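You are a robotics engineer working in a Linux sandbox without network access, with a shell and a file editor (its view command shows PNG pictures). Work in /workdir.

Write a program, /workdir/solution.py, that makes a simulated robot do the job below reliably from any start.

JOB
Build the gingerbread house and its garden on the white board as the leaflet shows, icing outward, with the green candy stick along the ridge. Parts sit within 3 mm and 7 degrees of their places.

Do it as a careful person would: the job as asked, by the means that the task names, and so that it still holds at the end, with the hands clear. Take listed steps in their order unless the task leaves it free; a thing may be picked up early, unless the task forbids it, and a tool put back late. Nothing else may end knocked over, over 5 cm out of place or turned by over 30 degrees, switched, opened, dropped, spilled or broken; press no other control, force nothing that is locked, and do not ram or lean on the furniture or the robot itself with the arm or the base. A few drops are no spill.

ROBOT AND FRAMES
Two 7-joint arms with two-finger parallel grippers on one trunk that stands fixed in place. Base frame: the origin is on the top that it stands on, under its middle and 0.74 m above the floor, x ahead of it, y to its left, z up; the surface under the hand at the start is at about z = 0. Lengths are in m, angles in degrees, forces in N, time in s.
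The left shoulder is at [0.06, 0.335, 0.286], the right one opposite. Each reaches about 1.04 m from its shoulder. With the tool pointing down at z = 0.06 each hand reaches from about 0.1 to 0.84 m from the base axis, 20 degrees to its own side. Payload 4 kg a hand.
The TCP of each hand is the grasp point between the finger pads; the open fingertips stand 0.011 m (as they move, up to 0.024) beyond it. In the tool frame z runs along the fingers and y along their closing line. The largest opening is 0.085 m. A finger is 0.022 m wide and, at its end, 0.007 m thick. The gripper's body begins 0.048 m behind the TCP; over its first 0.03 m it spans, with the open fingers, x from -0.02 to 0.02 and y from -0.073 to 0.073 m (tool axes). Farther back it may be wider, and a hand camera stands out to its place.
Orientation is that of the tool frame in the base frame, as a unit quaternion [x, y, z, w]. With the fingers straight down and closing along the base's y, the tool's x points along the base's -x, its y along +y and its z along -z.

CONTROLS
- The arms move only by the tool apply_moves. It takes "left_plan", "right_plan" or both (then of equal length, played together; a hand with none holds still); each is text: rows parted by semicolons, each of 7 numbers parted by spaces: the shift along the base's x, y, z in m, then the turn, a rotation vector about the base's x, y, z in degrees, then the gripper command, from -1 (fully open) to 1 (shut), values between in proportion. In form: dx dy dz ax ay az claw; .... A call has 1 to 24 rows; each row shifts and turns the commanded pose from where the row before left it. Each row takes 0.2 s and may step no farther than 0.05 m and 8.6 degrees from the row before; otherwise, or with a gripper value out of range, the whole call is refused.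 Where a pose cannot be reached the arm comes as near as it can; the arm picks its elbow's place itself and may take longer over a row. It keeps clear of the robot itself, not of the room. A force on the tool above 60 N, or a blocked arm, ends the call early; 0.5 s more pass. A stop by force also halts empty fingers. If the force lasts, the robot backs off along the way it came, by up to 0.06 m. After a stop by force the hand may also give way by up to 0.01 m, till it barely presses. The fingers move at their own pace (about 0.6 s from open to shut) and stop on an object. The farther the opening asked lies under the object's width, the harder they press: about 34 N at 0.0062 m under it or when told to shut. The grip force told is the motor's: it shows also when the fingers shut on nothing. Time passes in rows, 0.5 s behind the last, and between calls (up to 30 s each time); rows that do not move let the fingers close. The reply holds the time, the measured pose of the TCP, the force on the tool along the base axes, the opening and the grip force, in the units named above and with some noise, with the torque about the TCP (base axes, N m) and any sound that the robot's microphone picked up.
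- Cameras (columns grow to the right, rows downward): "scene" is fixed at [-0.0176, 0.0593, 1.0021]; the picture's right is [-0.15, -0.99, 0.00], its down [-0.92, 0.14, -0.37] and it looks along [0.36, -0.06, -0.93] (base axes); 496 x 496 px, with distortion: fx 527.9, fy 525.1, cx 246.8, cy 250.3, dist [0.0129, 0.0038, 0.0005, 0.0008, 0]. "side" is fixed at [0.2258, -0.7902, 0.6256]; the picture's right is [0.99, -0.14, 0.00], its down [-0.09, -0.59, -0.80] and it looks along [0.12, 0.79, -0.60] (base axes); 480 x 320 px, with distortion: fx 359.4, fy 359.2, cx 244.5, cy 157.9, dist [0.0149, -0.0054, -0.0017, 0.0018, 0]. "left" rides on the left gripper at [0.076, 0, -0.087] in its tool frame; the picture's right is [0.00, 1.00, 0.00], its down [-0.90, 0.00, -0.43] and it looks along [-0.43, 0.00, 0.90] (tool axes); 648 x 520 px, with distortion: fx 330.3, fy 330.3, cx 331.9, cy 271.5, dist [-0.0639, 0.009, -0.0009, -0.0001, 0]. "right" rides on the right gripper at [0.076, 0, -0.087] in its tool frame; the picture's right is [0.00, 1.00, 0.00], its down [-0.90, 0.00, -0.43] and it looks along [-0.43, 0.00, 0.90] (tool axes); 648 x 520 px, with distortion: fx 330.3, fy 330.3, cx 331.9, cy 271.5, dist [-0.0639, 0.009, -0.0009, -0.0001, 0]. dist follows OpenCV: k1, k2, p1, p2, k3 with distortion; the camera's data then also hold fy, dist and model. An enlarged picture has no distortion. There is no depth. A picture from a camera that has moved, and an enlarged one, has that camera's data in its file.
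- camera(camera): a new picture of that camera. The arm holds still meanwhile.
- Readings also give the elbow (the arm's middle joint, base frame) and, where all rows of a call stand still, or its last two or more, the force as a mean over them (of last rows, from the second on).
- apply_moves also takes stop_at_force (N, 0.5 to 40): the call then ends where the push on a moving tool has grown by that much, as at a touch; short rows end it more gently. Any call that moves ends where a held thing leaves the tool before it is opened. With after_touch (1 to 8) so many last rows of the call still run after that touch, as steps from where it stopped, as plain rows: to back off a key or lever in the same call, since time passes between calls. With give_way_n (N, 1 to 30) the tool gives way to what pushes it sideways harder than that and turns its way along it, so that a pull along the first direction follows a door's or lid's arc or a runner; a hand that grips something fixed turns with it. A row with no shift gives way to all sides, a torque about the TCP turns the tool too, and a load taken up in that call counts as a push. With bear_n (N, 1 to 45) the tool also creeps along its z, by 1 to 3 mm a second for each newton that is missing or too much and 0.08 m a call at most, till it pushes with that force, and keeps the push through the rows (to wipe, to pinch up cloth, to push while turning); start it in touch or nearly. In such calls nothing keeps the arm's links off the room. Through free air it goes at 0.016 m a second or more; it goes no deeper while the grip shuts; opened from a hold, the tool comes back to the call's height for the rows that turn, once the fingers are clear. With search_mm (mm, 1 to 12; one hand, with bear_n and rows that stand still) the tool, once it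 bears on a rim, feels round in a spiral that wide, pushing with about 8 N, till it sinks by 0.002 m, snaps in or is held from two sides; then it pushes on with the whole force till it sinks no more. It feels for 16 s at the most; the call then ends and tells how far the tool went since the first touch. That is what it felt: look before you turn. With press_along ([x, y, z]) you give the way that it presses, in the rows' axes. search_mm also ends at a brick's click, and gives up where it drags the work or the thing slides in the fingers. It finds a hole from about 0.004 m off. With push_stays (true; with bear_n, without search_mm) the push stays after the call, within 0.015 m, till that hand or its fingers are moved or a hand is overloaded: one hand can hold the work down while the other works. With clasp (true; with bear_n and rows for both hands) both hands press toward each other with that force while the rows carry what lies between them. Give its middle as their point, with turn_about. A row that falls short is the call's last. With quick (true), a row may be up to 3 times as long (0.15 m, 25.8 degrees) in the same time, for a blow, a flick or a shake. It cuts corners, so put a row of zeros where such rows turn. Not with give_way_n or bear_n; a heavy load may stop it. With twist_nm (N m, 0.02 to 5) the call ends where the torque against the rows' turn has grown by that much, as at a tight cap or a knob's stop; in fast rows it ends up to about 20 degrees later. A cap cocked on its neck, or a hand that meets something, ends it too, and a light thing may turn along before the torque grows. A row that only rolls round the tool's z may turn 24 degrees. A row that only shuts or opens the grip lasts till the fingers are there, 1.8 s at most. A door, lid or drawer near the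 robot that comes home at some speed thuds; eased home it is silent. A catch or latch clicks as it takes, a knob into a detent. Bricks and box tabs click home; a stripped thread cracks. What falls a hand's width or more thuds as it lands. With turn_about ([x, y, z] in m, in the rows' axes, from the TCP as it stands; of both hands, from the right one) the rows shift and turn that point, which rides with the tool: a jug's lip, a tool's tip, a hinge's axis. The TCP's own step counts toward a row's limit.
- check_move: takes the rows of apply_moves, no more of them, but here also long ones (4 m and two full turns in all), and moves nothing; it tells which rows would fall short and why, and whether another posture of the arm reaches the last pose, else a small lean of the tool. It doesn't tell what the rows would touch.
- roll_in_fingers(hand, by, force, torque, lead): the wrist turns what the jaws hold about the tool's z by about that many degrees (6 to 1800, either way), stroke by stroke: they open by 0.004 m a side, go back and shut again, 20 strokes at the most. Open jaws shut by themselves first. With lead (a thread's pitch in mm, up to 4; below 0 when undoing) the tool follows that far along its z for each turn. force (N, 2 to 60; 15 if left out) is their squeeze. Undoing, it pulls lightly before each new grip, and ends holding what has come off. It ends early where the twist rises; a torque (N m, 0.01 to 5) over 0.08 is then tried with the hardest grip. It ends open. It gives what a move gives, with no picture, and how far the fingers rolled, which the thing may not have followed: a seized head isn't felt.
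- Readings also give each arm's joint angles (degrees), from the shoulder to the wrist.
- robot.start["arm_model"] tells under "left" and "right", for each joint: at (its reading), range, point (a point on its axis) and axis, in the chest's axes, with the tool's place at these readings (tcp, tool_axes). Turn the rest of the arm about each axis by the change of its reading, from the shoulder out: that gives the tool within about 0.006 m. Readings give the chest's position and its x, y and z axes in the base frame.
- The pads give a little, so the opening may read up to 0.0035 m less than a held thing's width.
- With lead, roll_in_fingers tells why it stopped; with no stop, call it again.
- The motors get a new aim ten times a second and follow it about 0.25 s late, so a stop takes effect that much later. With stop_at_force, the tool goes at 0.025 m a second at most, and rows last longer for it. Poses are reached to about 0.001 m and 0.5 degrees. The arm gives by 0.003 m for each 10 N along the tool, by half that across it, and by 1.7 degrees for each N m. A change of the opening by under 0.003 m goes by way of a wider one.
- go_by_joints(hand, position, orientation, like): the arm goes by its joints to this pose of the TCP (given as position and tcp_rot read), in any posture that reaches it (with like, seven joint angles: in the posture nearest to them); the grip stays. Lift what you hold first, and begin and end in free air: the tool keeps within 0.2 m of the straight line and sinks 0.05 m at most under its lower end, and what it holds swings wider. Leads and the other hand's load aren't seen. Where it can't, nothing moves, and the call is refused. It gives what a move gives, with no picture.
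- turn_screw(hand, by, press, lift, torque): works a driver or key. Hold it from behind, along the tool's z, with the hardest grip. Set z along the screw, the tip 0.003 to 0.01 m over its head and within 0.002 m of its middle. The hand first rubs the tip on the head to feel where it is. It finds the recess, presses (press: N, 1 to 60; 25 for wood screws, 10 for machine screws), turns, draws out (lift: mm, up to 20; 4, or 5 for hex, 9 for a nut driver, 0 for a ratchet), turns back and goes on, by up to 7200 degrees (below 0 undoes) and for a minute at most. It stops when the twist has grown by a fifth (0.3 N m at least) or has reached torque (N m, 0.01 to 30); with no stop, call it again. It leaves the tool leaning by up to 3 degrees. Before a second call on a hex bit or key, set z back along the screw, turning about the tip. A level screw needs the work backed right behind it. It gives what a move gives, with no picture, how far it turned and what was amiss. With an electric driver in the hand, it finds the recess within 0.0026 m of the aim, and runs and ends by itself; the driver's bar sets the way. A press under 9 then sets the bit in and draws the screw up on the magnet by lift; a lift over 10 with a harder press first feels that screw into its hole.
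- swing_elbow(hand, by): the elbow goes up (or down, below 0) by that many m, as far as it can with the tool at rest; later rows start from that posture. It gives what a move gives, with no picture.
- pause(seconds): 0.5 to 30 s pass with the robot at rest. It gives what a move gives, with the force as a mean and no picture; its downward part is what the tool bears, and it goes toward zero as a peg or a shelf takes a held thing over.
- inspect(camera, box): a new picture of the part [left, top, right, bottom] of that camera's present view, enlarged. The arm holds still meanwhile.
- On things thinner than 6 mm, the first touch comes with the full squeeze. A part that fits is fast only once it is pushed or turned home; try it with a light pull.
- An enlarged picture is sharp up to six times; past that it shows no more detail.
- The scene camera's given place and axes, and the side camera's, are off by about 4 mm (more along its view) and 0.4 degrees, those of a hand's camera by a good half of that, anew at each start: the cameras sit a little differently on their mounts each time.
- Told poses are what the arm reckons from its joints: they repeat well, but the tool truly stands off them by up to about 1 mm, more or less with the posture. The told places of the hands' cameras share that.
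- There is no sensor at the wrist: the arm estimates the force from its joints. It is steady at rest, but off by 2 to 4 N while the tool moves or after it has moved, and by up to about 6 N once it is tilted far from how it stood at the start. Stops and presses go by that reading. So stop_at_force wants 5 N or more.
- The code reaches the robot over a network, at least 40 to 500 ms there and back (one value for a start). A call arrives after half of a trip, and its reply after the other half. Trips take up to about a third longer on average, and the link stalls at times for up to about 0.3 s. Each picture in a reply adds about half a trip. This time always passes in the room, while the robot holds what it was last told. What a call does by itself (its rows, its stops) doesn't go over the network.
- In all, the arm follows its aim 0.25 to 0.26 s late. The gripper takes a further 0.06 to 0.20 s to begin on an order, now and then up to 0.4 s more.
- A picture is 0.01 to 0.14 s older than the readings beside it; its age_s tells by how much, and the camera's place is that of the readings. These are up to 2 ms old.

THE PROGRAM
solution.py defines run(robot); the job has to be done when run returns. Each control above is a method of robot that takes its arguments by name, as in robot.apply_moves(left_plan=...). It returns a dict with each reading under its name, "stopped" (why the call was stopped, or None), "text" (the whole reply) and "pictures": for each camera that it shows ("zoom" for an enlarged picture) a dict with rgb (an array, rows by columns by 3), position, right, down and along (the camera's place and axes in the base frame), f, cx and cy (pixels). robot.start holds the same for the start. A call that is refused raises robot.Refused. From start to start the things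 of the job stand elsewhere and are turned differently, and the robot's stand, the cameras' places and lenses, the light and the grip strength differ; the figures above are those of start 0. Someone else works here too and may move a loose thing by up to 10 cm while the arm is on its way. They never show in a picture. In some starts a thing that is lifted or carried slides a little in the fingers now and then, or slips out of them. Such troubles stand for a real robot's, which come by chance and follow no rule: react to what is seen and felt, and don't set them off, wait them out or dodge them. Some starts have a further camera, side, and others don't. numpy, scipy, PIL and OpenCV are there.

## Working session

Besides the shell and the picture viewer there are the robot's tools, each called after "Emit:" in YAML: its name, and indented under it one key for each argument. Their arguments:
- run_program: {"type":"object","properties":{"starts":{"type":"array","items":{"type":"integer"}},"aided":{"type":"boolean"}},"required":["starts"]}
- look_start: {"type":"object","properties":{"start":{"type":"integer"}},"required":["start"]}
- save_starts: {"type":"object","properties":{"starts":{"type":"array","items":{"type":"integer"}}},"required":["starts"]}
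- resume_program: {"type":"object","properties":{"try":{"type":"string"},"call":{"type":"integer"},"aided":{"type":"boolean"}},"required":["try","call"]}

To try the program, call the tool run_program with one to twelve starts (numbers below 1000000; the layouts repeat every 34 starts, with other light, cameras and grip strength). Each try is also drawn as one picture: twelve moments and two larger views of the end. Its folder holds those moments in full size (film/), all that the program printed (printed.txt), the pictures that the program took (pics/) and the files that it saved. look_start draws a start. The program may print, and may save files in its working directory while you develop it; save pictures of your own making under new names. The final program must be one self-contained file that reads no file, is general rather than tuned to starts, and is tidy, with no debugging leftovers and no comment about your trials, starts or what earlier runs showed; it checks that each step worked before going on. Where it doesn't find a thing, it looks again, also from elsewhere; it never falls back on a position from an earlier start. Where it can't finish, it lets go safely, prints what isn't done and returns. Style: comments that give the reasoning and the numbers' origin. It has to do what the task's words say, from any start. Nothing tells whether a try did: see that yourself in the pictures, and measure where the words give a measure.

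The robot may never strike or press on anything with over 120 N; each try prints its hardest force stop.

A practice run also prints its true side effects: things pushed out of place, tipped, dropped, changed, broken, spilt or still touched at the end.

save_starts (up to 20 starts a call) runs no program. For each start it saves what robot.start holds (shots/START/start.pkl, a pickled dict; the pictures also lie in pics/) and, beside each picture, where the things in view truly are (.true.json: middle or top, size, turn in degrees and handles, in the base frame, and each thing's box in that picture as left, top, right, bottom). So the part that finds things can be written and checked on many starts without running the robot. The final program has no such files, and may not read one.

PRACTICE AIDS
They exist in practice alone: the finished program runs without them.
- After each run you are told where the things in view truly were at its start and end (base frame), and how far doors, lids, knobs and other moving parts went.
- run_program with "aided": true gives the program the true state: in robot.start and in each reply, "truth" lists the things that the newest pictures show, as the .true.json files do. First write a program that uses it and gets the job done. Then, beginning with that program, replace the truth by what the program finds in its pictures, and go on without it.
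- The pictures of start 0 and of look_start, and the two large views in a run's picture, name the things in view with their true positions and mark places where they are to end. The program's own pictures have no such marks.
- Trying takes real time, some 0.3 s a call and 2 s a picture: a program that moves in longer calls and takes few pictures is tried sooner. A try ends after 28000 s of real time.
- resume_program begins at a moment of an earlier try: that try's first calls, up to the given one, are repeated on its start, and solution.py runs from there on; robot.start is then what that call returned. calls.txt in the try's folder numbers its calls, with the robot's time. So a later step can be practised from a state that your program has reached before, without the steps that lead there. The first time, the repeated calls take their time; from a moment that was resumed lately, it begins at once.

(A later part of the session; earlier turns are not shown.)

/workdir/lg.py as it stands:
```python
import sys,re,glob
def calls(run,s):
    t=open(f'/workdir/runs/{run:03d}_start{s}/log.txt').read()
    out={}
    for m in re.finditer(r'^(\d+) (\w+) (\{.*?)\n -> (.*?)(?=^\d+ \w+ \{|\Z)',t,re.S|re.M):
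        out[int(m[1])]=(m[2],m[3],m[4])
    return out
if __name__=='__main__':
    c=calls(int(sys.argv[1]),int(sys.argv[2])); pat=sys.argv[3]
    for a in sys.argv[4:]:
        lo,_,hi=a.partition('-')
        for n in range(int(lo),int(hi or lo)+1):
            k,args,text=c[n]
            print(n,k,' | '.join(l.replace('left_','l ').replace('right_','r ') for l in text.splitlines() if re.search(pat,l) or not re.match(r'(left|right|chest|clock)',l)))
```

Emit:
run_program:
  starts: [104,107,109,110,111,112,113,114,116,122,126,128]

```text
start 104: the program ran to its end; ended at 504 s after 240 calls; force stops 0; side effects: gh door broken; picture: runs/032_start104/film.png
truly, at the start (base frame, m): slotted house board middle [0.287, 0.049, 0.01], turned 117.0 degrees; gingerbread side wall middle [0.192, 0.409, 0.047], turned -114.0 degrees; gingerbread door gable middle [0.275, 0.371, 0.064], turned -114.0 degrees; gingerbread roof middle [0.359, 0.333, 0.056], turned -114.0 degrees; gingerbread fence middle [0.241, -0.185, 0.034], turned -90.0 degrees; candy cane middle [0.272, -0.26, 0.044], turned 0.0 degrees; gingerbread side wall middle [0.233, 0.39, 0.047], turned -114.0 degrees; gingerbread window gable middle [0.317, 0.352, 0.064], turned -114.0 degrees; gingerbread roof middle [0.401, 0.314, 0.056], turned -114.0 degrees; gingerbread fence middle [0.287, -0.185, 0.034], turned -90.0 degrees; candy cane middle [0.332, -0.26, 0.044], turned 0.0 degrees; gingerbread door piece middle [0.195, -0.185, 0.04], turned -90.0 degrees; tabbed tree half middle [0.333, -0.185, 0.048], turned -90.0 degrees; pointed tree half middle [0.379, -0.185, 0.051], turned -90.0 degrees; lollipop middle [0.326, -0.35, 0.008], turned 145.0 degrees; candy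 stick middle [0.38, -0.26, 0.069], turned 0.0 degrees
truly, at the end (base frame, m): slotted house board middle [0.287, 0.049, 0.01], turned 117.0 degrees; gingerbread side wall middle [0.258, 0.051, 0.045], turned -153.0 degrees; gingerbread door gable middle [0.316, 0.036, 0.073], turned 117.0 degrees; gingerbread roof middle [0.359, 0.333, 0.056], turned -114.0 degrees; gingerbread fence middle [0.241, -0.186, 0.034], turned -90.0 degrees; candy cane middle [0.273, -0.261, 0.044], turned 1.0 degrees; gingerbread side wall middle [0.294, -0.02, 0.045], turned 27.0 degrees; gingerbread window gable middle [0.236, -0.005, 0.073], turned -63.0 degrees; gingerbread roof middle [0.401, 0.314, 0.056], turned -114.0 degrees; gingerbread fence middle [0.287, -0.186, 0.034], turned -90.0 degrees; candy cane middle [0.333, -0.261, 0.044], turned 0.0 degrees; gingerbread door piece middle [0.19, -0.047, 0.014], turned -84.0 degrees; tabbed tree half middle [0.333, -0.186, 0.048], turned -90.0 degrees; pointed tree half middle [0.379, -0.186, 0.051], turned -90.0 degrees; lollipop middle [0.326, -0.35, 0.008], turned 145.0 degrees; candy stick middle [0.38, -0.26, 0.069], turned 0.0 degrees
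153 !! door: it has slid in the fingers
162 !! door: it has slid in the fingers
171 !! door: it has slid in the fingers
213 !! door: it has slid in the fingers
221 !! door: it has slid in the fingers
230 !! door: it has slid in the fingers
233 !! door: it slipped out of the fingers
240 !! door: it can't be found
ABORT

start 107: the program ran to its end; ended at 847 s after 416 calls; force stops 0; side effects: none; picture: runs/032_start107/film.png
truly, at the start (base frame, m): slotted house board middle [0.363, -0.102, 0.01], turned -80.0 degrees; gingerbread side wall middle [0.175, 0.15, 0.047], turned -83.0 degrees; gingerbread door gable middle [0.266, 0.161, 0.064], turned -83.0 degrees; gingerbread roof middle [0.358, 0.172, 0.056], turned -83.0 degrees; gingerbread fence middle [0.3, -0.348, 0.034], turned -89.0 degrees; candy cane middle [0.332, -0.423, 0.044], turned 1.0 degrees; gingerbread side wall middle [0.221, 0.156, 0.047], turned -83.0 degrees; gingerbread window gable middle [0.312, 0.167, 0.064], turned -83.0 degrees; gingerbread roof middle [0.403, 0.178, 0.056], turned -83.0 degrees; gingerbread fence middle [0.346, -0.347, 0.034], turned -89.0 degrees; candy cane middle [0.392, -0.422, 0.044], turned 1.0 degrees; gingerbread door piece middle [0.254, -0.349, 0.04], turned -89.0 degrees; tabbed tree half middle [0.392, -0.347, 0.048], turned -89.0 degrees; pointed tree half middle [0.437, -0.346, 0.051], turned -89.0 degrees; lollipop middle [0.085, -0.426, 0.008], turned 126.0 degrees; candy stick middle [0.44, -0.421, 0.069], turned 1.0 degrees
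truly, at the end (base frame, m): slotted house board middle [0.363, -0.102, 0.01], turned -80.0 degrees; gingerbread side wall middle [0.377, -0.033, 0.045], turned -170.0 degrees; gingerbread door gable middle [0.339, -0.08, 0.073], turned -80.0 degrees; gingerbread roof middle [0.377, -0.039, 0.096], turned -170.0 degrees; gingerbread fence middle [0.268, -0.037, 0.032], turned -80.0 degrees; candy cane middle [0.295, -0.045, 0.046], turned 100.0 degrees; gingerbread side wall middle [0.39, -0.112, 0.045], turned 10.0 degrees; gingerbread window gable middle [0.428, -0.065, 0.073], turned 100.0 degrees; gingerbread roof middle [0.39, -0.107, 0.096], turned 10.0 degrees; gingerbread fence middle [0.287, -0.144, 0.032], turned 100.0 degrees; candy cane middle [0.308, -0.129, 0.046], turned -80.0 degrees; gingerbread door piece middle [0.33, -0.082, 0.038], turned -80.0 degrees; tabbed tree half middle [0.412, -0.18, 0.046], turned -81.0 degrees; pointed tree half middle [0.412, -0.179, 0.06], turned -170.0 degrees; lollipop middle [0.085, -0.426, 0.008], turned 126.0 degrees; candy stick middle [0.384, -0.073, 0.132], turned -80.0 degrees
410 !! lollipop: the fingers didn't get there: stopped in row 3 (right hand): the force on the tool changed by as much as was asked; the commanded pose now lies on the row's line, as far along as the tool got
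416 !! lollipop: no arm can take it to its place
416 not done: lollipop

start 109: the program ran to its end; ended at 962 s after 535 calls; force stops 0; side effects: none; picture: runs/032_start109/film.png
truly, at the start (base frame, m): slotted house board middle [0.438, -0.01, 0.01], turned 0.0 degrees; gingerbread side wall middle [0.176, -0.124, 0.047], turned -5.0 degrees; gingerbread door gable middle [0.184, -0.032, 0.064], turned -5.0 degrees; gingerbread roof middle [0.192, 0.06, 0.056], turned -5.0 degrees; gingerbread fence middle [0.741, -0.153, 0.034], turned 26.0 degrees; candy cane middle [0.795, -0.093, 0.044], turned 116.0 degrees; gingerbread side wall middle [0.18, -0.078, 0.047], turned -5.0 degrees; gingerbread window gable middle [0.188, 0.014, 0.064], turned -5.0 degrees; gingerbread roof middle [0.196, 0.105, 0.056], turned -5.0 degrees; gingerbread fence middle [0.721, -0.112, 0.034], turned 26.0 degrees; candy cane middle [0.769, -0.039, 0.044], turned 116.0 degrees; gingerbread door piece middle [0.761, -0.195, 0.04], turned 26.0 degrees; tabbed tree half middle [0.701, -0.07, 0.048], turned 26.0 degrees; pointed tree half middle [0.682, -0.029, 0.051], turned 26.0 degrees; lollipop middle [0.488, -0.202, 0.008], turned -64.0 degrees; candy stick middle [0.749, 0.004, 0.069], turned 116.0 degrees
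truly, at the end (base frame, m): slotted house board middle [0.438, -0.01, 0.01], turned 0.0 degrees; gingerbread side wall middle [0.453, 0.015, 0.045], turned 90.0 degrees; gingerbread door gable middle [0.413, -0.03, 0.073], turned 0.0 degrees; gingerbread roof middle [0.448, 0.016, 0.096], turned 90.0 degrees; gingerbread fence middle [0.359, -0.093, 0.032], turned -180.0 degrees; candy cane middle [0.456, -0.067, 0.046], turned 3.0 degrees; gingerbread side wall middle [0.373, 0.015, 0.045], turned -90.0 degrees; gingerbread window gable middle [0.413, 0.06, 0.073], turned -180.0 degrees; gingerbread roof middle [0.378, 0.014, 0.096], turned -90.0 degrees; gingerbread fence middle [0.467, -0.092, 0.032], turned -180.0 degrees; candy cane middle [0.37, -0.069, 0.046], turned 179.0 degrees; gingerbread door piece middle [0.413, -0.039, 0.038], turned 0.0 degrees; tabbed tree half middle [0.523, 0.025, 0.046], turned 0.0 degrees; pointed tree half middle [0.523, 0.026, 0.06], turned 90.0 degrees; lollipop middle [0.532, -0.07, 0.046], turned -160.0 degrees; candy stick middle [0.413, 0.013, 0.132], turned -180.0 degrees
180 !! door: it didn't go in
383 !! left fence: it has shifted too far in the fingers
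535 the house and its garden are built

start 110: the program ran to its end; ended at 307 s after 175 calls; force stops 0; side effects: none; picture: runs/032_start110/film.png
truly, at the start (base frame, m): slotted house board middle [0.335, -0.043, 0.01], turned -11.0 degrees; gingerbread side wall middle [0.152, 0.221, 0.047], turned -81.0 degrees; gingerbread door gable middle [0.243, 0.236, 0.064], turned -81.0 degrees; gingerbread roof middle [0.334, 0.251, 0.056], turned -81.0 degrees; gingerbread fence middle [0.322, -0.301, 0.034], turned -73.0 degrees; candy cane middle [0.374, -0.363, 0.044], turned 17.0 degrees; gingerbread side wall middle [0.198, 0.228, 0.047], turned -81.0 degrees; gingerbread window gable middle [0.288, 0.243, 0.064], turned -81.0 degrees; gingerbread roof middle [0.379, 0.258, 0.056], turned -81.0 degrees; gingerbread fence middle [0.366, -0.287, 0.034], turned -73.0 degrees; candy cane middle [0.431, -0.346, 0.044], turned 17.0 degrees; gingerbread door piece middle [0.278, -0.314, 0.04], turned -73.0 degrees; tabbed tree half middle [0.41, -0.274, 0.048], turned -73.0 degrees; pointed tree half middle [0.454, -0.26, 0.051], turned -73.0 degrees; lollipop middle [0.044, -0.168, 0.008], turned -73.0 degrees; candy stick middle [0.477, -0.332, 0.069], turned 17.0 degrees
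truly, at the end (base frame, m): slotted house board middle [0.335, -0.043, 0.01], turned -11.0 degrees; gingerbread side wall middle [0.276, -0.006, 0.045], turned -101.0 degrees; gingerbread door gable middle [0.308, -0.058, 0.073], turned -11.0 degrees; gingerbread roof middle [0.334, 0.251, 0.056], turned -81.0 degrees; gingerbread fence middle [0.322, -0.301, 0.034], turned -73.0 degrees; candy cane middle [0.374, -0.363, 0.044], turned 17.0 degrees; gingerbread side wall middle [0.355, -0.021, 0.045], turned 79.0 degrees; gingerbread window gable middle [0.325, 0.031, 0.073], turned 169.0 degrees; gingerbread roof middle [0.379, 0.258, 0.056], turned -81.0 degrees; gingerbread fence middle [0.366, -0.287, 0.034], turned -73.0 degrees; candy cane middle [0.431, -0.346, 0.044], turned 17.0 degrees; gingerbread door piece middle [0.247, -0.323, 0.018], turned 108.0 degrees; tabbed tree half middle [0.41, -0.274, 0.048], turned -73.0 degrees; pointed tree half middle [0.454, -0.26, 0.051], turned -73.0 degrees; lollipop middle [0.044, -0.168, 0.008], turned -73.0 degrees; candy stick middle [0.477, -0.332, 0.069], turned 17.0 degrees
169 !! door: it isn't where it was let go
175 !! door: it can't be found
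175 not done: door, tabbed tree half, pointed tree half, left roof, right roof, candy stick, left fence, right fence, left cane, right cane, lollipop

start 111: the program ran to its end; ended at 940 s after 510 calls; force stops 0; side effects: none; picture: runs/032_start111/film.png
truly, at the start (base frame, m): slotted house board middle [0.357, 0.096, 0.01], turned -94.0 degrees; gingerbread side wall middle [0.187, 0.393, 0.047], turned -82.0 degrees; gingerbread door gable middle [0.278, 0.407, 0.064], turned -82.0 degrees; gingerbread roof middle [0.369, 0.42, 0.056], turned -82.0 degrees; gingerbread fence middle [0.181, -0.161, 0.034], turned -87.0 degrees; candy cane middle [0.216, -0.235, 0.044], turned 3.0 degrees; gingerbread side wall middle [0.233, 0.4, 0.047], turned -82.0 degrees; gingerbread window gable middle [0.324, 0.414, 0.064], turned -82.0 degrees; gingerbread roof middle [0.415, 0.427, 0.056], turned -82.0 degrees; gingerbread fence middle [0.227, -0.159, 0.034], turned -87.0 degrees; candy cane middle [0.275, -0.232, 0.044], turned 3.0 degrees; gingerbread door piece middle [0.135, -0.163, 0.04], turned -87.0 degrees; tabbed tree half middle [0.273, -0.157, 0.048], turned -87.0 degrees; pointed tree half middle [0.319, -0.155, 0.051], turned -87.0 degrees; lollipop middle [0.136, 0.015, 0.008], turned 6.0 degrees; candy stick middle [0.323, -0.23, 0.069], turned 3.0 degrees
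truly, at the end (base frame, m): slotted house board middle [0.357, 0.096, 0.01], turned -94.0 degrees; gingerbread side wall middle [0.381, 0.079, 0.045], turned -4.0 degrees; gingerbread door gable middle [0.339, 0.122, 0.073], turned -94.0 degrees; gingerbread roof middle [0.382, 0.084, 0.096], turned -4.0 degrees; gingerbread fence middle [0.273, 0.073, 0.032], turned 86.0 degrees; candy cane middle [0.298, 0.082, 0.046], turned -90.0 degrees; gingerbread side wall middle [0.387, 0.159, 0.045], turned 176.0 degrees; gingerbread window gable middle [0.429, 0.116, 0.073], turned 86.0 degrees; gingerbread roof middle [0.386, 0.154, 0.096], turned 176.0 degrees; gingerbread fence middle [0.28, 0.18, 0.032], turned -94.0 degrees; candy cane middle [0.305, 0.167, 0.046], turned 81.0 degrees; gingerbread door piece middle [0.329, 0.122, 0.038], turned -94.0 degrees; tabbed tree half middle [0.386, 0.009, 0.046], turned -94.0 degrees; pointed tree half middle [0.386, 0.009, 0.06], turned -4.0 degrees; lollipop middle [0.292, 0.005, 0.046], turned 160.0 degrees; candy stick middle [0.385, 0.119, 0.132], turned 86.0 degrees
176 !! door: it didn't go in
510 the house and its garden are built

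start 112: the program ran to its end; ended at 709 s after 413 calls; force stops 0; side effects: none; picture: runs/032_start112/film.png
truly, at the start (base frame, m): slotted house board middle [0.334, 0.137, 0.01], turned 168.0 degrees; gingerbread side wall middle [0.256, 0.363, 0.047], turned -78.0 degrees; gingerbread door gable middle [0.346, 0.381, 0.064], turned -78.0 degrees; gingerbread roof middle [0.436, 0.399, 0.056], turned -78.0 degrees; gingerbread fence middle [0.152, -0.11, 0.034], turned -104.0 degrees; candy cane middle [0.164, -0.19, 0.044], turned -14.0 degrees; gingerbread side wall middle [0.301, 0.372, 0.047], turned -78.0 degrees; gingerbread window gable middle [0.391, 0.39, 0.064], turned -78.0 degrees; gingerbread roof middle [0.481, 0.409, 0.056], turned -78.0 degrees; gingerbread fence middle [0.196, -0.121, 0.034], turned -104.0 degrees; candy cane middle [0.223, -0.205, 0.044], turned -14.0 degrees; gingerbread door piece middle [0.107, -0.099, 0.04], turned -104.0 degrees; tabbed tree half middle [0.241, -0.132, 0.048], turned -104.0 degrees; pointed tree half middle [0.286, -0.143, 0.051], turned -104.0 degrees; lollipop middle [0.441, -0.142, 0.008], turned 27.0 degrees; candy stick middle [0.269, -0.216, 0.069], turned -14.0 degrees
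truly, at the end (base frame, m): slotted house board middle [0.334, 0.137, 0.01], turned 168.0 degrees; gingerbread side wall middle [0.315, 0.115, 0.045], turned -102.0 degrees; gingerbread door gable middle [0.363, 0.151, 0.073], turned 168.0 degrees; gingerbread roof middle [0.32, 0.114, 0.096], turned -102.0 degrees; gingerbread fence middle [0.429, 0.201, 0.032], turned -12.0 degrees; candy cane middle [0.413, 0.18, 0.046], turned -11.0 degrees; gingerbread side wall middle [0.393, 0.098, 0.045], turned 78.0 degrees; gingerbread window gable middle [0.345, 0.063, 0.073], turned -12.0 degrees; gingerbread roof middle [0.388, 0.1, 0.096], turned 78.0 degrees; gingerbread fence middle [0.322, 0.223, 0.032], turned -12.0 degrees; candy cane middle [0.328, 0.196, 0.046], turned 171.0 degrees; gingerbread door piece middle [0.365, 0.16, 0.038], turned 168.0 degrees; tabbed tree half middle [0.244, 0.12, 0.046], turned 168.0 degrees; pointed tree half middle [0.244, 0.12, 0.06], turned -101.0 degrees; lollipop middle [0.253, 0.215, 0.046], turned 127.0 degrees; candy stick middle [0.355, 0.108, 0.132], turned -12.0 degrees
413 the house and its garden are built

start 113: the program ran to its end; ended at 745 s after 443 calls; force stops 0; side effects: none; picture: runs/032_start113/film.png
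truly, at the start (base frame, m): slotted house board middle [0.306, -0.144, 0.01], turned 14.0 degrees; gingerbread side wall middle [0.164, 0.175, 0.047], turned -114.0 degrees; gingerbread door gable middle [0.248, 0.138, 0.064], turned -114.0 degrees; gingerbread roof middle [0.333, 0.101, 0.056], turned -114.0 degrees; gingerbread fence middle [0.241, -0.335, 0.034], turned -90.0 degrees; candy cane middle [0.273, -0.41, 0.044], turned 0.0 degrees; gingerbread side wall middle [0.206, 0.156, 0.047], turned -114.0 degrees; gingerbread window gable middle [0.291, 0.119, 0.064], turned -114.0 degrees; gingerbread roof middle [0.375, 0.082, 0.056], turned -114.0 degrees; gingerbread fence middle [0.287, -0.335, 0.034], turned -90.0 degrees; candy cane middle [0.333, -0.41, 0.044], turned 0.0 degrees; gingerbread door piece middle [0.195, -0.335, 0.04], turned -90.0 degrees; tabbed tree half middle [0.333, -0.335, 0.048], turned -90.0 degrees; pointed tree half middle [0.379, -0.335, 0.051], turned -90.0 degrees; lollipop middle [0.241, -0.516, 0.008], turned -94.0 degrees; candy stick middle [0.38, -0.41, 0.069], turned 0.0 degrees
truly, at the end (base frame, m): slotted house board middle [0.306, -0.144, 0.01], turned 14.0 degrees; gingerbread side wall middle [0.315, -0.116, 0.045], turned 104.0 degrees; gingerbread door gable middle [0.286, -0.17, 0.073], turned 14.0 degrees; gingerbread roof middle [0.242, -0.135, 0.096], turned -76.0 degrees; gingerbread fence middle [0.248, -0.243, 0.032], turned 14.0 degrees; candy cane middle [0.282, -0.406, 0.026], turned -18.0 degrees; gingerbread side wall middle [0.237, -0.135, 0.045], turned -76.0 degrees; gingerbread window gable middle [0.265, -0.082, 0.073], turned -166.0 degrees; gingerbread roof middle [0.31, -0.118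, 0.096], turned 104.0 degrees; gingerbread fence middle [0.353, -0.217, 0.032], turned -166.0 degrees; candy cane middle [0.333, -0.41, 0.044], turned 0.0 degrees; gingerbread door piece middle [0.288, -0.179, 0.038], turned 14.0 degrees; tabbed tree half middle [0.38, -0.09, 0.046], turned -166.0 degrees; pointed tree half middle [0.38, -0.09, 0.06], turned -77.0 degrees; lollipop middle [0.241, -0.516, 0.008], turned -94.0 degrees; candy stick middle [0.276, -0.126, 0.132], turned 14.0 degrees
352 !! left fence: it has shifted too far in the fingers
435 !! left cane: it slipped out of the fingers
443 !! left cane: it can't be found
443 not done: left cane, right cane, lollipop

start 114: the program ran to its end; ended at 816 s after 450 calls; force stops 0; side effects: none; picture: runs/032_start114/film.png
truly, at the start (base frame, m): slotted house board middle [0.336, 0.004, 0.01], turned -12.0 degrees; gingerbread side wall middle [0.193, 0.346, 0.047], turned -118.0 degrees; gingerbread door gable middle [0.274, 0.302, 0.064], turned -118.0 degrees; gingerbread roof middle [0.355, 0.259, 0.056], turned -118.0 degrees; gingerbread fence middle [0.272, -0.208, 0.034], turned -88.0 degrees; candy cane middle [0.307, -0.281, 0.044], turned 3.0 degrees; gingerbread side wall middle [0.233, 0.324, 0.047], turned -118.0 degrees; gingerbread window gable middle [0.314, 0.281, 0.064], turned -118.0 degrees; gingerbread roof middle [0.395, 0.237, 0.056], turned -118.0 degrees; gingerbread fence middle [0.318, -0.206, 0.034], turned -88.0 degrees; candy cane middle [0.367, -0.279, 0.044], turned 3.0 degrees; gingerbread door piece middle [0.226, -0.21, 0.04], turned -88.0 degrees; tabbed tree half middle [0.364, -0.204, 0.048], turned -88.0 degrees; pointed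 tree half middle [0.41, -0.202, 0.051], turned -88.0 degrees; lollipop middle [0.084, 0.106, 0.008], turned -121.0 degrees; candy stick middle [0.414, -0.276, 0.069], turned 2.0 degrees
truly, at the end (base frame, m): slotted house board middle [0.336, 0.004, 0.01], turned -12.0 degrees; gingerbread side wall middle [0.356, 0.025, 0.045], turned 78.0 degrees; gingerbread door gable middle [0.308, -0.011, 0.073], turned -12.0 degrees; gingerbread roof middle [0.351, 0.027, 0.096], turned 78.0 degrees; gingerbread fence middle [0.346, -0.082, 0.032], turned 168.0 degrees; candy cane middle [0.257, -0.039, 0.046], turned 170.0 degrees; gingerbread side wall middle [0.278, 0.042, 0.045], turned -102.0 degrees; gingerbread window gable middle [0.326, 0.078, 0.073], turned 168.0 degrees; gingerbread roof middle [0.283, 0.04, 0.096], turned -102.0 degrees; gingerbread fence middle [0.241, -0.06, 0.032], turned -12.0 degrees; candy cane middle [0.341, -0.056, 0.046], turned -12.0 degrees; gingerbread door piece middle [0.305, -0.02, 0.038], turned -12.0 degrees; tabbed tree half middle [0.426, 0.02, 0.046], turned -12.0 degrees; pointed tree half middle [0.426, 0.02, 0.06], turned -102.0 degrees; lollipop middle [0.417, -0.075, 0.046], turned -173.0 degrees; candy stick middle [0.317, 0.035, 0.132], turned -11.0 degrees
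450 the house and its garden are built

start 116: the program ran to its end; ended at 599 s after 343 calls; force stops 0; side effects: none; picture: runs/032_start116/film.png
truly, at the start (base frame, m): slotted house board middle [0.311, 0.004, 0.01], turned -46.0 degrees; gingerbread side wall middle [0.214, 0.296, 0.047], turned -97.0 degrees; gingerbread door gable middle [0.306, 0.285, 0.064], turned -97.0 degrees; gingerbread roof middle [0.397, 0.274, 0.056], turned -97.0 degrees; gingerbread fence middle [0.246, -0.23, 0.034], turned -91.0 degrees; candy cane middle [0.276, -0.305, 0.044], turned -1.0 degrees; gingerbread side wall middle [0.26, 0.29, 0.047], turned -97.0 degrees; gingerbread window gable middle [0.351, 0.279, 0.064], turned -97.0 degrees; gingerbread roof middle [0.443, 0.269, 0.056], turned -97.0 degrees; gingerbread fence middle [0.292, -0.231, 0.034], turned -91.0 degrees; candy cane middle [0.336, -0.307, 0.044], turned -1.0 degrees; gingerbread door piece middle [0.2, -0.229, 0.04], turned -91.0 degrees; tabbed tree half middle [0.338, -0.232, 0.048], turned -91.0 degrees; pointed tree half middle [0.384, -0.233, 0.051], turned -91.0 degrees; lollipop middle [0.256, -0.387, 0.008], turned 41.0 degrees; candy stick middle [0.384, -0.308, 0.069], turned -1.0 degrees
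truly, at the end (base frame, m): slotted house board middle [0.311, 0.004, 0.01], turned -46.0 degrees; gingerbread side wall middle [0.284, 0.068, 0.045], turned -136.0 degrees; gingerbread door gable middle [0.279, 0.008, 0.073], turned -46.0 degrees; gingerbread roof middle [0.288, 0.064, 0.096], turned -136.0 degrees; gingerbread fence middle [0.156, -0.036, 0.004], turned -45.0 degrees; candy cane middle [0.276, -0.305, 0.044], turned -1.0 degrees; gingerbread side wall middle [0.339, 0.011, 0.045], turned 44.0 degrees; gingerbread window gable middle [0.344, 0.07, 0.073], turned 134.0 degrees; gingerbread roof middle [0.336, 0.014, 0.096], turned 44.0 degrees; gingerbread fence middle [0.292, -0.231, 0.034], turned -91.0 degrees; candy cane middle [0.336, -0.307, 0.044], turned -1.0 degrees; gingerbread door piece middle [0.272, 0.002, 0.038], turned -46.0 degrees; tabbed tree half middle [0.395, -0.033, 0.046], turned -46.0 degrees; pointed tree half middle [0.396, -0.033, 0.06], turned -136.0 degrees; lollipop middle [0.256, -0.387, 0.008], turned 41.0 degrees; candy stick middle [0.311, 0.038, 0.132], turned 134.0 degrees
336 !! left fence: it isn't where it was let go
343 !! left fence: it can't be found
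343 not done: left fence, right fence, left cane, right cane, lollipop

start 122: the program ran to its end; ended at 410 s after 208 calls; force stops 0; side effects: none; picture: runs/032_start122/film.png
truly, at the start (base frame, m): slotted house board middle [0.418, 0.033, 0.01], turned 179.0 degrees; gingerbread side wall middle [0.27, 0.236, 0.047], turned -86.0 degrees; gingerbread door gable middle [0.361, 0.243, 0.064], turned -86.0 degrees; gingerbread roof middle [0.453, 0.25, 0.056], turned -86.0 degrees; gingerbread fence middle [0.23, -0.229, 0.034], turned -88.0 degrees; candy cane middle [0.264, -0.303, 0.044], turned 2.0 degrees; gingerbread side wall middle [0.316, 0.24, 0.047], turned -86.0 degrees; gingerbread window gable middle [0.407, 0.247, 0.064], turned -86.0 degrees; gingerbread roof middle [0.499, 0.254, 0.056], turned -86.0 degrees; gingerbread fence middle [0.276, -0.228, 0.034], turned -88.0 degrees; candy cane middle [0.324, -0.301, 0.044], turned 2.0 degrees; gingerbread door piece middle [0.184, -0.231, 0.04], turned -88.0 degrees; tabbed tree half middle [0.322, -0.226, 0.048], turned -88.0 degrees; pointed tree half middle [0.368, -0.225, 0.051], turned -88.0 degrees; lollipop middle [0.202, -0.095, 0.008], turned -137.0 degrees; candy stick middle [0.371, -0.3, 0.069], turned 2.0 degrees
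truly, at the end (base frame, m): slotted house board middle [0.418, 0.033, 0.01], turned 179.0 degrees; gingerbread side wall middle [0.403, 0.009, 0.045], turned -91.0 degrees; gingerbread door gable middle [0.444, 0.053, 0.073], turned 179.0 degrees; gingerbread roof middle [0.453, 0.25, 0.056], turned -86.0 degrees; gingerbread fence middle [0.23, -0.229, 0.034], turned -88.0 degrees; candy cane middle [0.264, -0.303, 0.044], turned 2.0 degrees; gingerbread side wall middle [0.483, 0.007, 0.045], turned 89.0 degrees; gingerbread window gable middle [0.442, -0.037, 0.073], turned -1.0 degrees; gingerbread roof middle [0.499, 0.254, 0.056], turned -86.0 degrees; gingerbread fence middle [0.276, -0.228, 0.034], turned -88.0 degrees; candy cane middle [0.324, -0.301, 0.044], turned 2.0 degrees; gingerbread door piece middle [0.503, 0.147, 0.016], turned -171.0 degrees; tabbed tree half middle [0.322, -0.226, 0.048], turned -88.0 degrees; pointed tree half middle [0.368, -0.225, 0.051], turned -88.0 degrees; lollipop middle [0.202, -0.095, 0.008], turned -137.0 degrees; candy stick middle [0.371, -0.3, 0.069], turned 2.0 degrees
178 !! door: it didn't go in
200 !! door: it slipped out of the fingers
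208 !! door: it can't be found
208 not done: door, tabbed tree half, pointed tree half, left roof, right roof, candy stick, left fence, right fence, left cane, right cane, lollipop

start 126: the program ran to its end; ended at 1410 s after 644 calls; force stops 0; side effects: none; picture: runs/032_start126/film.png
truly, at the start (base frame, m): slotted house board middle [0.375, -0.239, 0.01], turned -84.0 degrees; gingerbread side wall middle [0.134, 0.051, 0.047], turned -98.0 degrees; gingerbread door gable middle [0.225, 0.038, 0.064], turned -98.0 degrees; gingerbread roof middle [0.316, 0.025, 0.056], turned -98.0 degrees; gingerbread fence middle [0.161, -0.47, 0.034], turned -86.0 degrees; candy cane middle [0.198, -0.543, 0.044], turned 4.0 degrees; gingerbread side wall middle [0.179, 0.045, 0.047], turned -98.0 degrees; gingerbread window gable middle [0.27, 0.031, 0.064], turned -98.0 degrees; gingerbread roof middle [0.361, 0.018, 0.056], turned -98.0 degrees; gingerbread fence middle [0.207, -0.467, 0.034], turned -86.0 degrees; candy cane middle [0.258, -0.538, 0.044], turned 4.0 degrees; gingerbread door piece middle [0.115, -0.474, 0.04], turned -86.0 degrees; tabbed tree half middle [0.253, -0.463, 0.048], turned -86.0 degrees; pointed tree half middle [0.299, -0.46, 0.051], turned -86.0 degrees; lollipop middle [0.452, -0.533, 0.008], turned -138.0 degrees; candy stick middle [0.306, -0.535, 0.069], turned 4.0 degrees
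truly, at the end (base frame, m): slotted house board middle [0.375, -0.239, 0.01], turned -84.0 degrees; gingerbread side wall middle [0.402, -0.251, 0.045], turned 6.0 degrees; gingerbread door gable middle [0.353, -0.216, 0.073], turned -83.0 degrees; gingerbread roof middle [0.402, -0.246, 0.096], turned 6.0 degrees; gingerbread fence middle [0.297, -0.277, 0.032], turned -84.0 degrees; candy cane middle [0.31, -0.178, 0.046], turned 98.0 degrees; gingerbread side wall middle [0.393, -0.172, 0.045], turned -174.0 degrees; gingerbread window gable middle [0.442, -0.206, 0.073], turned 97.0 degrees; gingerbread roof middle [0.393, -0.177, 0.096], turned -174.0 degrees; gingerbread fence middle [0.285, -0.17, 0.032], turned 97.0 degrees; candy cane middle [0.32, -0.263, 0.046], turned -85.0 degrees; gingerbread door piece middle [0.344, -0.218, 0.038], turned -84.0 degrees; tabbed tree half middle [0.42, -0.32, 0.046], turned -84.0 degrees; pointed tree half middle [0.42, -0.319, 0.06], turned 6.0 degrees; lollipop middle [0.328, -0.339, 0.046], turned 177.0 degrees; candy stick middle [0.397, -0.212, 0.132], turned 97.0 degrees
85 !! right wall: it has slid in the fingers
257 !! right roof: it has slid in the fingers
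644 the house and its garden are built

start 128: the program ran to its end; ended at 930 s after 486 calls; force stops 0; side effects: gh lolly broken; picture: runs/032_start128/film.png
truly, at the start (base frame, m): slotted house board middle [0.339, -0.044, 0.01], turned -95.0 degrees; gingerbread side wall middle [0.187, 0.29, 0.047], turned -114.0 degrees; gingerbread door gable middle [0.27, 0.252, 0.064], turned -114.0 degrees; gingerbread roof middle [0.354, 0.214, 0.056], turned -114.0 degrees; gingerbread fence middle [0.25, -0.256, 0.034], turned -101.0 degrees; candy cane middle [0.266, -0.336, 0.044], turned -11.0 degrees; gingerbread side wall middle [0.229, 0.271, 0.047], turned -114.0 degrees; gingerbread window gable middle [0.312, 0.233, 0.064], turned -114.0 degrees; gingerbread roof middle [0.396, 0.195, 0.056], turned -114.0 degrees; gingerbread fence middle [0.295, -0.266, 0.034], turned -101.0 degrees; candy cane middle [0.325, -0.348, 0.044], turned -11.0 degrees; gingerbread door piece middle [0.205, -0.247, 0.04], turned -101.0 degrees; tabbed tree half middle [0.34, -0.275, 0.048], turned -101.0 degrees; pointed tree half middle [0.385, -0.284, 0.051], turned -101.0 degrees; lollipop middle [0.397, -0.352, 0.062], turned 118.0 degrees; candy stick middle [0.371, -0.358, 0.069], turned -11.0 degrees
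truly, at the end (base frame, m): slotted house board middle [0.339, -0.044, 0.01], turned -95.0 degrees; gingerbread side wall middle [0.369, 0.019, 0.045], turned 175.0 degrees; gingerbread door gable middle [0.321, -0.018, 0.073], turned -94.0 degrees; gingerbread roof middle [0.368, 0.014, 0.096], turned 176.0 degrees; gingerbread fence middle [0.264, 0.041, 0.032], turned -95.0 degrees; candy cane middle [0.287, 0.028, 0.046], turned 86.0 degrees; gingerbread side wall middle [0.363, -0.061, 0.045], turned -5.0 degrees; gingerbread window gable middle [0.411, -0.024, 0.073], turned 86.0 degrees; gingerbread roof middle [0.364, -0.056, 0.096], turned -4.0 degrees; gingerbread fence middle [0.255, -0.066, 0.032], turned 85.0 degrees; candy cane middle [0.28, -0.057, 0.046], turned -94.0 degrees; gingerbread door piece middle [0.312, -0.017, 0.038], turned -95.0 degrees; tabbed tree half middle [0.368, -0.132, 0.046], turned -95.0 degrees; pointed tree half middle [0.368, -0.132, 0.06], turned -5.0 degrees; lollipop middle [0.275, -0.135, 0.046], turned -56.0 degrees; candy stick middle [0.366, -0.021, 0.132], turned 86.0 degrees
441 !! lollipop: it has slid in the fingers
486 the house and its garden are built
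```

```bash
cd /workdir; f(){ grep -v "refit [bls]" runs/032_start$1/out.txt | sed -n "/plan $2/,\$p" | head -$3 | cut -c1-${4:-150}; }; f 104 "door [0-9]" 62; echo; f 110 "door [0-9]" 30
```

```text
 126   268 f45 plan door 2.8 [('leave', 'left', 'door')] 32 [ 0.    0.26 -0.97] [ 0. -6.  7.]
 134   293 f48   refit door 0.99 251 [ 0.1  0.3  0.   0.9  0.  -0. ]
 136   299 f48  at [ 0.3  0.7  0.5  0.2  0.1 -0. ]
 138   302 f48  grip 32 30.0 29.6 0.6
 140   304 f48  grip 32 29.2 29.6 0.0
 142   307 f48  grip 32 28.4 27.9 25.9
 143   310 f48  paused 28.8 0.0
 145   313 f48  grip 32 27.6 28.3 1.2
 148   318 f48  grip 32 26.8 27.5 1.9
 153   331 f55  slide 0.79 196 [ 0.1  0.3  0.3  0.9  0.  -0. ]
 153   331 f55 !! door: it has slid in the fingers
 158   340 f56   fingers [  1.   130.11]
 158   340 f57   refit door 0.87 348 [ 0.3  1.5 -0.1 -4.8  0.5  1. ]
 158   340 f58   refit door 0.85 349 [ 0.   0.2  0.  -0.2  0.   0.1]
 158   340 f59   refit door 0.85 337 [ 0.   0.2 -0.3 -1.2  0.4  0.6]
 158   340 f59  measured [ 0.1 -0.1 -0.2 -6.2  0.9  1.8]
 158   340 f59 plan door 5.0 [('leave', 'left', 'a slot of the small rack'), ('take', 'left', 'a slot of the small rack'), ('leave', 'left', 'door')] 
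 162   350 f66  slide 0.79 244 [ 0.   0.8 -0.1  1.1 -0.2  0.3]
 162   350 f66 !! door: it has slid in the fingers
 167   359 f67   fingers [  1.   129.94]
 167   359 f68   refit door 0.89 282 [ 0.3 -0.3 -0.   3.6 -1.3 -2.9]
 167   359 f69   refit door 0.9 274 [ 0.2  0.1 -0.2  0.7 -0.  -1.5]
 167   359 f70   refit door 0.87 268 [-0.2 -0.  -0.3  0.6 -0.3 -0.6]
 167   359 f70  measured [ 0.7  1.7 -0.8  4.9 -1.6 -5. ]
 167   359 f70 plan door 4.0 [('leave', 'left', 'a slot of the small rack'), ('take', 'left', 'a slot of the small rack'), ('leave', 'left', 'door')] 
 171   370 f77  slide 0.86 249 [-0.1  0.7 -0.4  0.8  0.1  0.1]
 171   370 f77 !! door: it has slid in the fingers
 176   380 f78   fingers [  1.   129.68]
 176   380 f79   refit door 0.88 270 [ 0.1  0.1  0.2 -0.4  0.   0.2]
 176   380 f80   refit door 0.87 270 [-0.   0.   0.   0.   0.   0.1]
 176   380 f81   refit door 0.87 274 [ 0.1 -0.  -0.3  0.3  0.1 -0.7]
 176   380 f81  measured [ 0.   0.2 -0.1 -0.   0.2 -0.3]
 176   380 f81 plan door 4.1 [('leave', 'left', 'a slot of the small rack'), ('take', 'left', 'a slot of the small rack'), ('leave', 'left', 'door')] 
 180   390 f88  slide 0.85 244 [-0.   0.6 -0.3  0.7  0.1  0.3]
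 185   398 f88   line [0 0 0] [ 0.1 -0.1 -0.5]
 187   400 f93  slide 0.86 186 [-0.1  0.1  0.  -0.1  0.2  0.3]
 189   402 f93  in -0.7 [-0.1 -0.3  0.7  0.2 -0.3 -0.1]
 189   402 f98  slide 0.89 149 [ 0.   0.3  0.8 -0.8 -0.1  0. ]
 192   407 f100   refit door 0.69 300 [ 0.8 -0.3 -0.   0.1  0.   0. ]
 192   407 f100  verify 1 [ 0.9 -0.3 -0.   0.1  0.   0. ]
 192   407 f100  verify 1 [ 0.9 -0.3 -0.   0.1  0.   0. ]
 192   407 f100 plan door 2.1 [('leave', 'left', 'door')] 32 [ 0.    0.26 -0.97] [ 0. -6.  7.]
 196   412 f103   refit door 0.7 314 [ 1.  -0.2 -0.   0.1  0.   0. ]
 198   418 f103  at [-0.1  0.1  0.7 -0.2  0.1 -0.2]
 199   419 f103  grip 32 30.0 30.4 0.7
 201   422 f103  grip 32 29.2 30.0 0.5
 203   424 f103  grip 32 28.4 29.2 1.0
 205   427 f103  grip 32 27.6 28.3 0.7
 207   430 f103  grip 32 26.8 27.5 0.8
 209   432 f103  grip 32 26.0 27.3 4.4
 213   440 f110  slide 0.78 187 [ 0.   0.5  0.1  1.8 -0.   0.1]
 213   440 f110 !! door: it has slid in the fingers
 217   448 f111   fingers [  1.  130.1]
 217   448 f112   refit door 0.84 335 [ 0.1  1.6  0.1 -5.3 -0.3  1.1]
 217   448 f113   refit door 0.84 340 [ 0.   0.2  0.1 -0.  -0.   0. ]
 217   448 f114   refit door 0.84 328 [ 0.1  0.2 -0.2 -1.   0.6  0.3]
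 217   448 f114  measured [ 0.2  0.1  0.1 -6.2  0.2  1.4]
 217   448 f114 plan door 4.3 [('leave', 'left', 'a slot of the small rack'), ('take', 'left', 'a slot of the small rack'), ('leave', 'left', 'door')]
 221   459 f120  slide 0.78 222 [ 0.1  1.2 -2.6  2.2 -0.3  0.2]
 221   459 f120 !! door: it has slid in the fingers
 226   468 f121   fingers [  0.95 129.99]
 226   468 f122   refit door 0.85 297 [ 0.3 -0.2  2.3  1.2 -1.5  2. ]

 117   200 f45 plan door 5.1 [('leave', 'left', 'a slot of the small rack'), ('take', 'left', 'a slot of the small rack'), ('leave', 'left', 'door')] 
 126   222 f48   refit door 0.89 256 [ 0.3  0.1 -0.   0.4  0.   0. ]
 128   228 f48  at [-0.5 -0.   0.1  0.3 -0.2 -0.2]
 130   230 f48  grip 32 30.0 29.9 0.2
 132   232 f48  grip 32 29.2 29.7 1.6
 137   242 f55  slide 0.92 233 [ 0.1  1.7 -2.3 -0.1  0.2  0.3]
 142   249 f55   line [0 0 0] [-0.2 -0.4  0.1]
 144   250 f60  slide 0.93 173 [ 0.1  1.1 -2.1 -0.7  0.1  0.1]
 146   252 f61  slide 0.96 252 [ 0.   1.2 -1.1  0.8  0.1 -0. ]
 151   258 f61   line [0.  0.8 0. ] [ 1.   0.6 -0. ]
 153   259 f62  slide 0.99 224 [-0.   0.4 -1.  -0.5  0.1 -0. ]
 155   261 f62  in -1.4 [ 0.9  0.5  1.4 -0.1 -0.1  0.3]
 155   261 f64  slide 0.98 215 [ 0.  -0.4  6.2 -4.4  0.1  0.1]
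 158   264 f66   refit door 0.16 272 [-0.2  0.1 -0.  -0.7 -0.   0. ]
 166   285 f68   refit door 0.25 405 [-3.9  2.9  1.5  0.7 12.2 -3.7]
 166   285 f69   refit door 0.26 512 [ 1.4  3.2 -1.4 12.5  3.9 16. ]
 166   285 f70   refit door 0.34 427 [ 2.5 -3.2 -9.5 -3.4  8.7  7.2]
 169   293 f72   refit door 0.27 772 [-5.3  1.2 -2.9 -0.2  7.6 -4. ]
 169   293 f73   refit door 0.24 886 [ 1.2  1.6  0.1 10.7  5.5  7.8]
 169   293 f74   refit door 0.21 827 [-1.3 -5.1 -4.7 -4.8 17.1 -5.6]
 169   293 f74 !! door: it isn't where it was let go
 174   302 f74 over board 0.98 0.99 [5. 1.]
 174   302 f74 over large rack 0.81 0.82 [4. 1.]
 174   302 f74 over small rack 0.83 0.84 [5. 0.]
 174   302 f74 over leaflet 1.0 1.0 [1. 0.]
 175   302 f75 !! door: it can't be found
 175   302 f75 not done: door, tabbed tree half, pointed tree half, left roof, right roof, candy stick, left fence, right fence, left cane, right cane
 175   302 f75 real 534 cpu 39
```

```bash
cd /workdir && python lg.py 32 104 'left_gr|clock' 136-148 | cut -c1-330; python lg.py 32 110 'left_gr|clock' 128-132 | cut -c1-330; grep -h "grip 32\|paused" runs/032_*/out.txt | cut -c1-60 | tail -32 | paste - - 
```

```text
136 apply_moves clock: 298.7 | l gripper_width: 0.0525 | l grasp_force: 0.1
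137 apply_moves clock: 301.1 | l gripper_width: 0.0328 | l grasp_force: 0.1 | stopped in row 1 (left hand): the held thing left the tool; the commanded pose is now the measured one
138 apply_moves clock: 302.1 | l gripper_width: 0.0296 | l grasp_force: 0.6
139 apply_moves clock: 303.3 | l gripper_width: 0.0527 | l grasp_force: 0.1
140 apply_moves clock: 304.5 | l gripper_width: 0.0296 | l grasp_force: 0.0
141 apply_moves clock: 306.0 | l gripper_width: 0.0527 | l grasp_force: 0.0
142 apply_moves clock: 307.2 | l gripper_width: 0.0279 | l grasp_force: 25.9
143 pause clock: 310.0 | l gripper_width: 0.0288 | l grasp_force: 0.0
144 apply_moves clock: 311.4 | l gripper_width: 0.0527 | l grasp_force: 0.1
145 apply_moves clock: 312.8 | l gripper_width: 0.0283 | l grasp_force: 1.2
146 apply_moves clock: 314.3 | l gripper_width: 0.0531 | l grasp_force: 0.1
147 apply_moves clock: 316.6 | l gripper_width: 0.0275 | l grasp_force: 1.0 | stopped in row 1 (left hand): the held thing left the tool; the commanded pose is now the measured one
148 apply_moves clock: 317.7 | l gripper_width: 0.0275 | l grasp_force: 1.9
128 apply_moves clock: 227.5 | l gripper_width: 0.0524 | l grasp_force: 0.0
129 apply_moves clock: 229.6 | l gripper_width: 0.0299 | l grasp_force: 0.5 | stopped in row 1 (left hand): the held thing left the tool; the commanded pose is now the measured one
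130 apply_moves clock: 230.3 | l gripper_width: 0.0299 | l grasp_force: 0.2
131 apply_moves clock: 231.4 | l gripper_width: 0.0529 | l grasp_force: 0.0
132 apply_moves clock: 232.5 | l gripper_width: 0.0297 | l grasp_force: 1.6
 138   302 f48  grip 32 30.0 29.6 0.6	 140   304 f48  grip 32 29.2 29.6 0.0
 142   307 f48  grip 32 28.4 27.9 25.9	 143   310 f48  paused 28.8 0.0
 145   313 f48  grip 32 27.6 28.3 1.2	 148   318 f48  grip 32 26.8 27.5 1.9
 199   419 f103  grip 32 30.0 30.4 0.7	 201   422 f103  grip 32 29.2 30.0 0.5
 203   424 f103  grip 32 28.4 29.2 1.0	 205   427 f103  grip 32 27.6 28.3 0.7
 207   430 f103  grip 32 26.8 27.5 0.8	 209   432 f103  grip 32 26.0 27.3 4.4
 143   306 f55  grip 32 30.0 31.2 3.6	 208   397 f90  grip 32 30.0 31.1 2.4
 130   230 f48  grip 32 30.0 29.9 0.2	 132   232 f48  grip 32 29.2 29.7 1.6
 143   290 f48  grip 32 30.0 31.2 3.2	 210   405 f68  grip 32 30.0 31.2 3.0
 132   241 f48  grip 32 30.0 31.3 4.3	 158   281 f62  grip 32 30.0 31.2 2.8
 163   330 f57  grip 32 30.0 31.3 2.9	 159   292 f56  grip 32 30.0 31.2 3.7
 298   525 f108  paused 54.8 1.6	 165   337 f72  grip 32 30.0 31.3 2.9
 180   403 f92  grip 32 30.0 31.1 2.4	 157   295 f57  grip 32 30.0 31.1 3.6
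```

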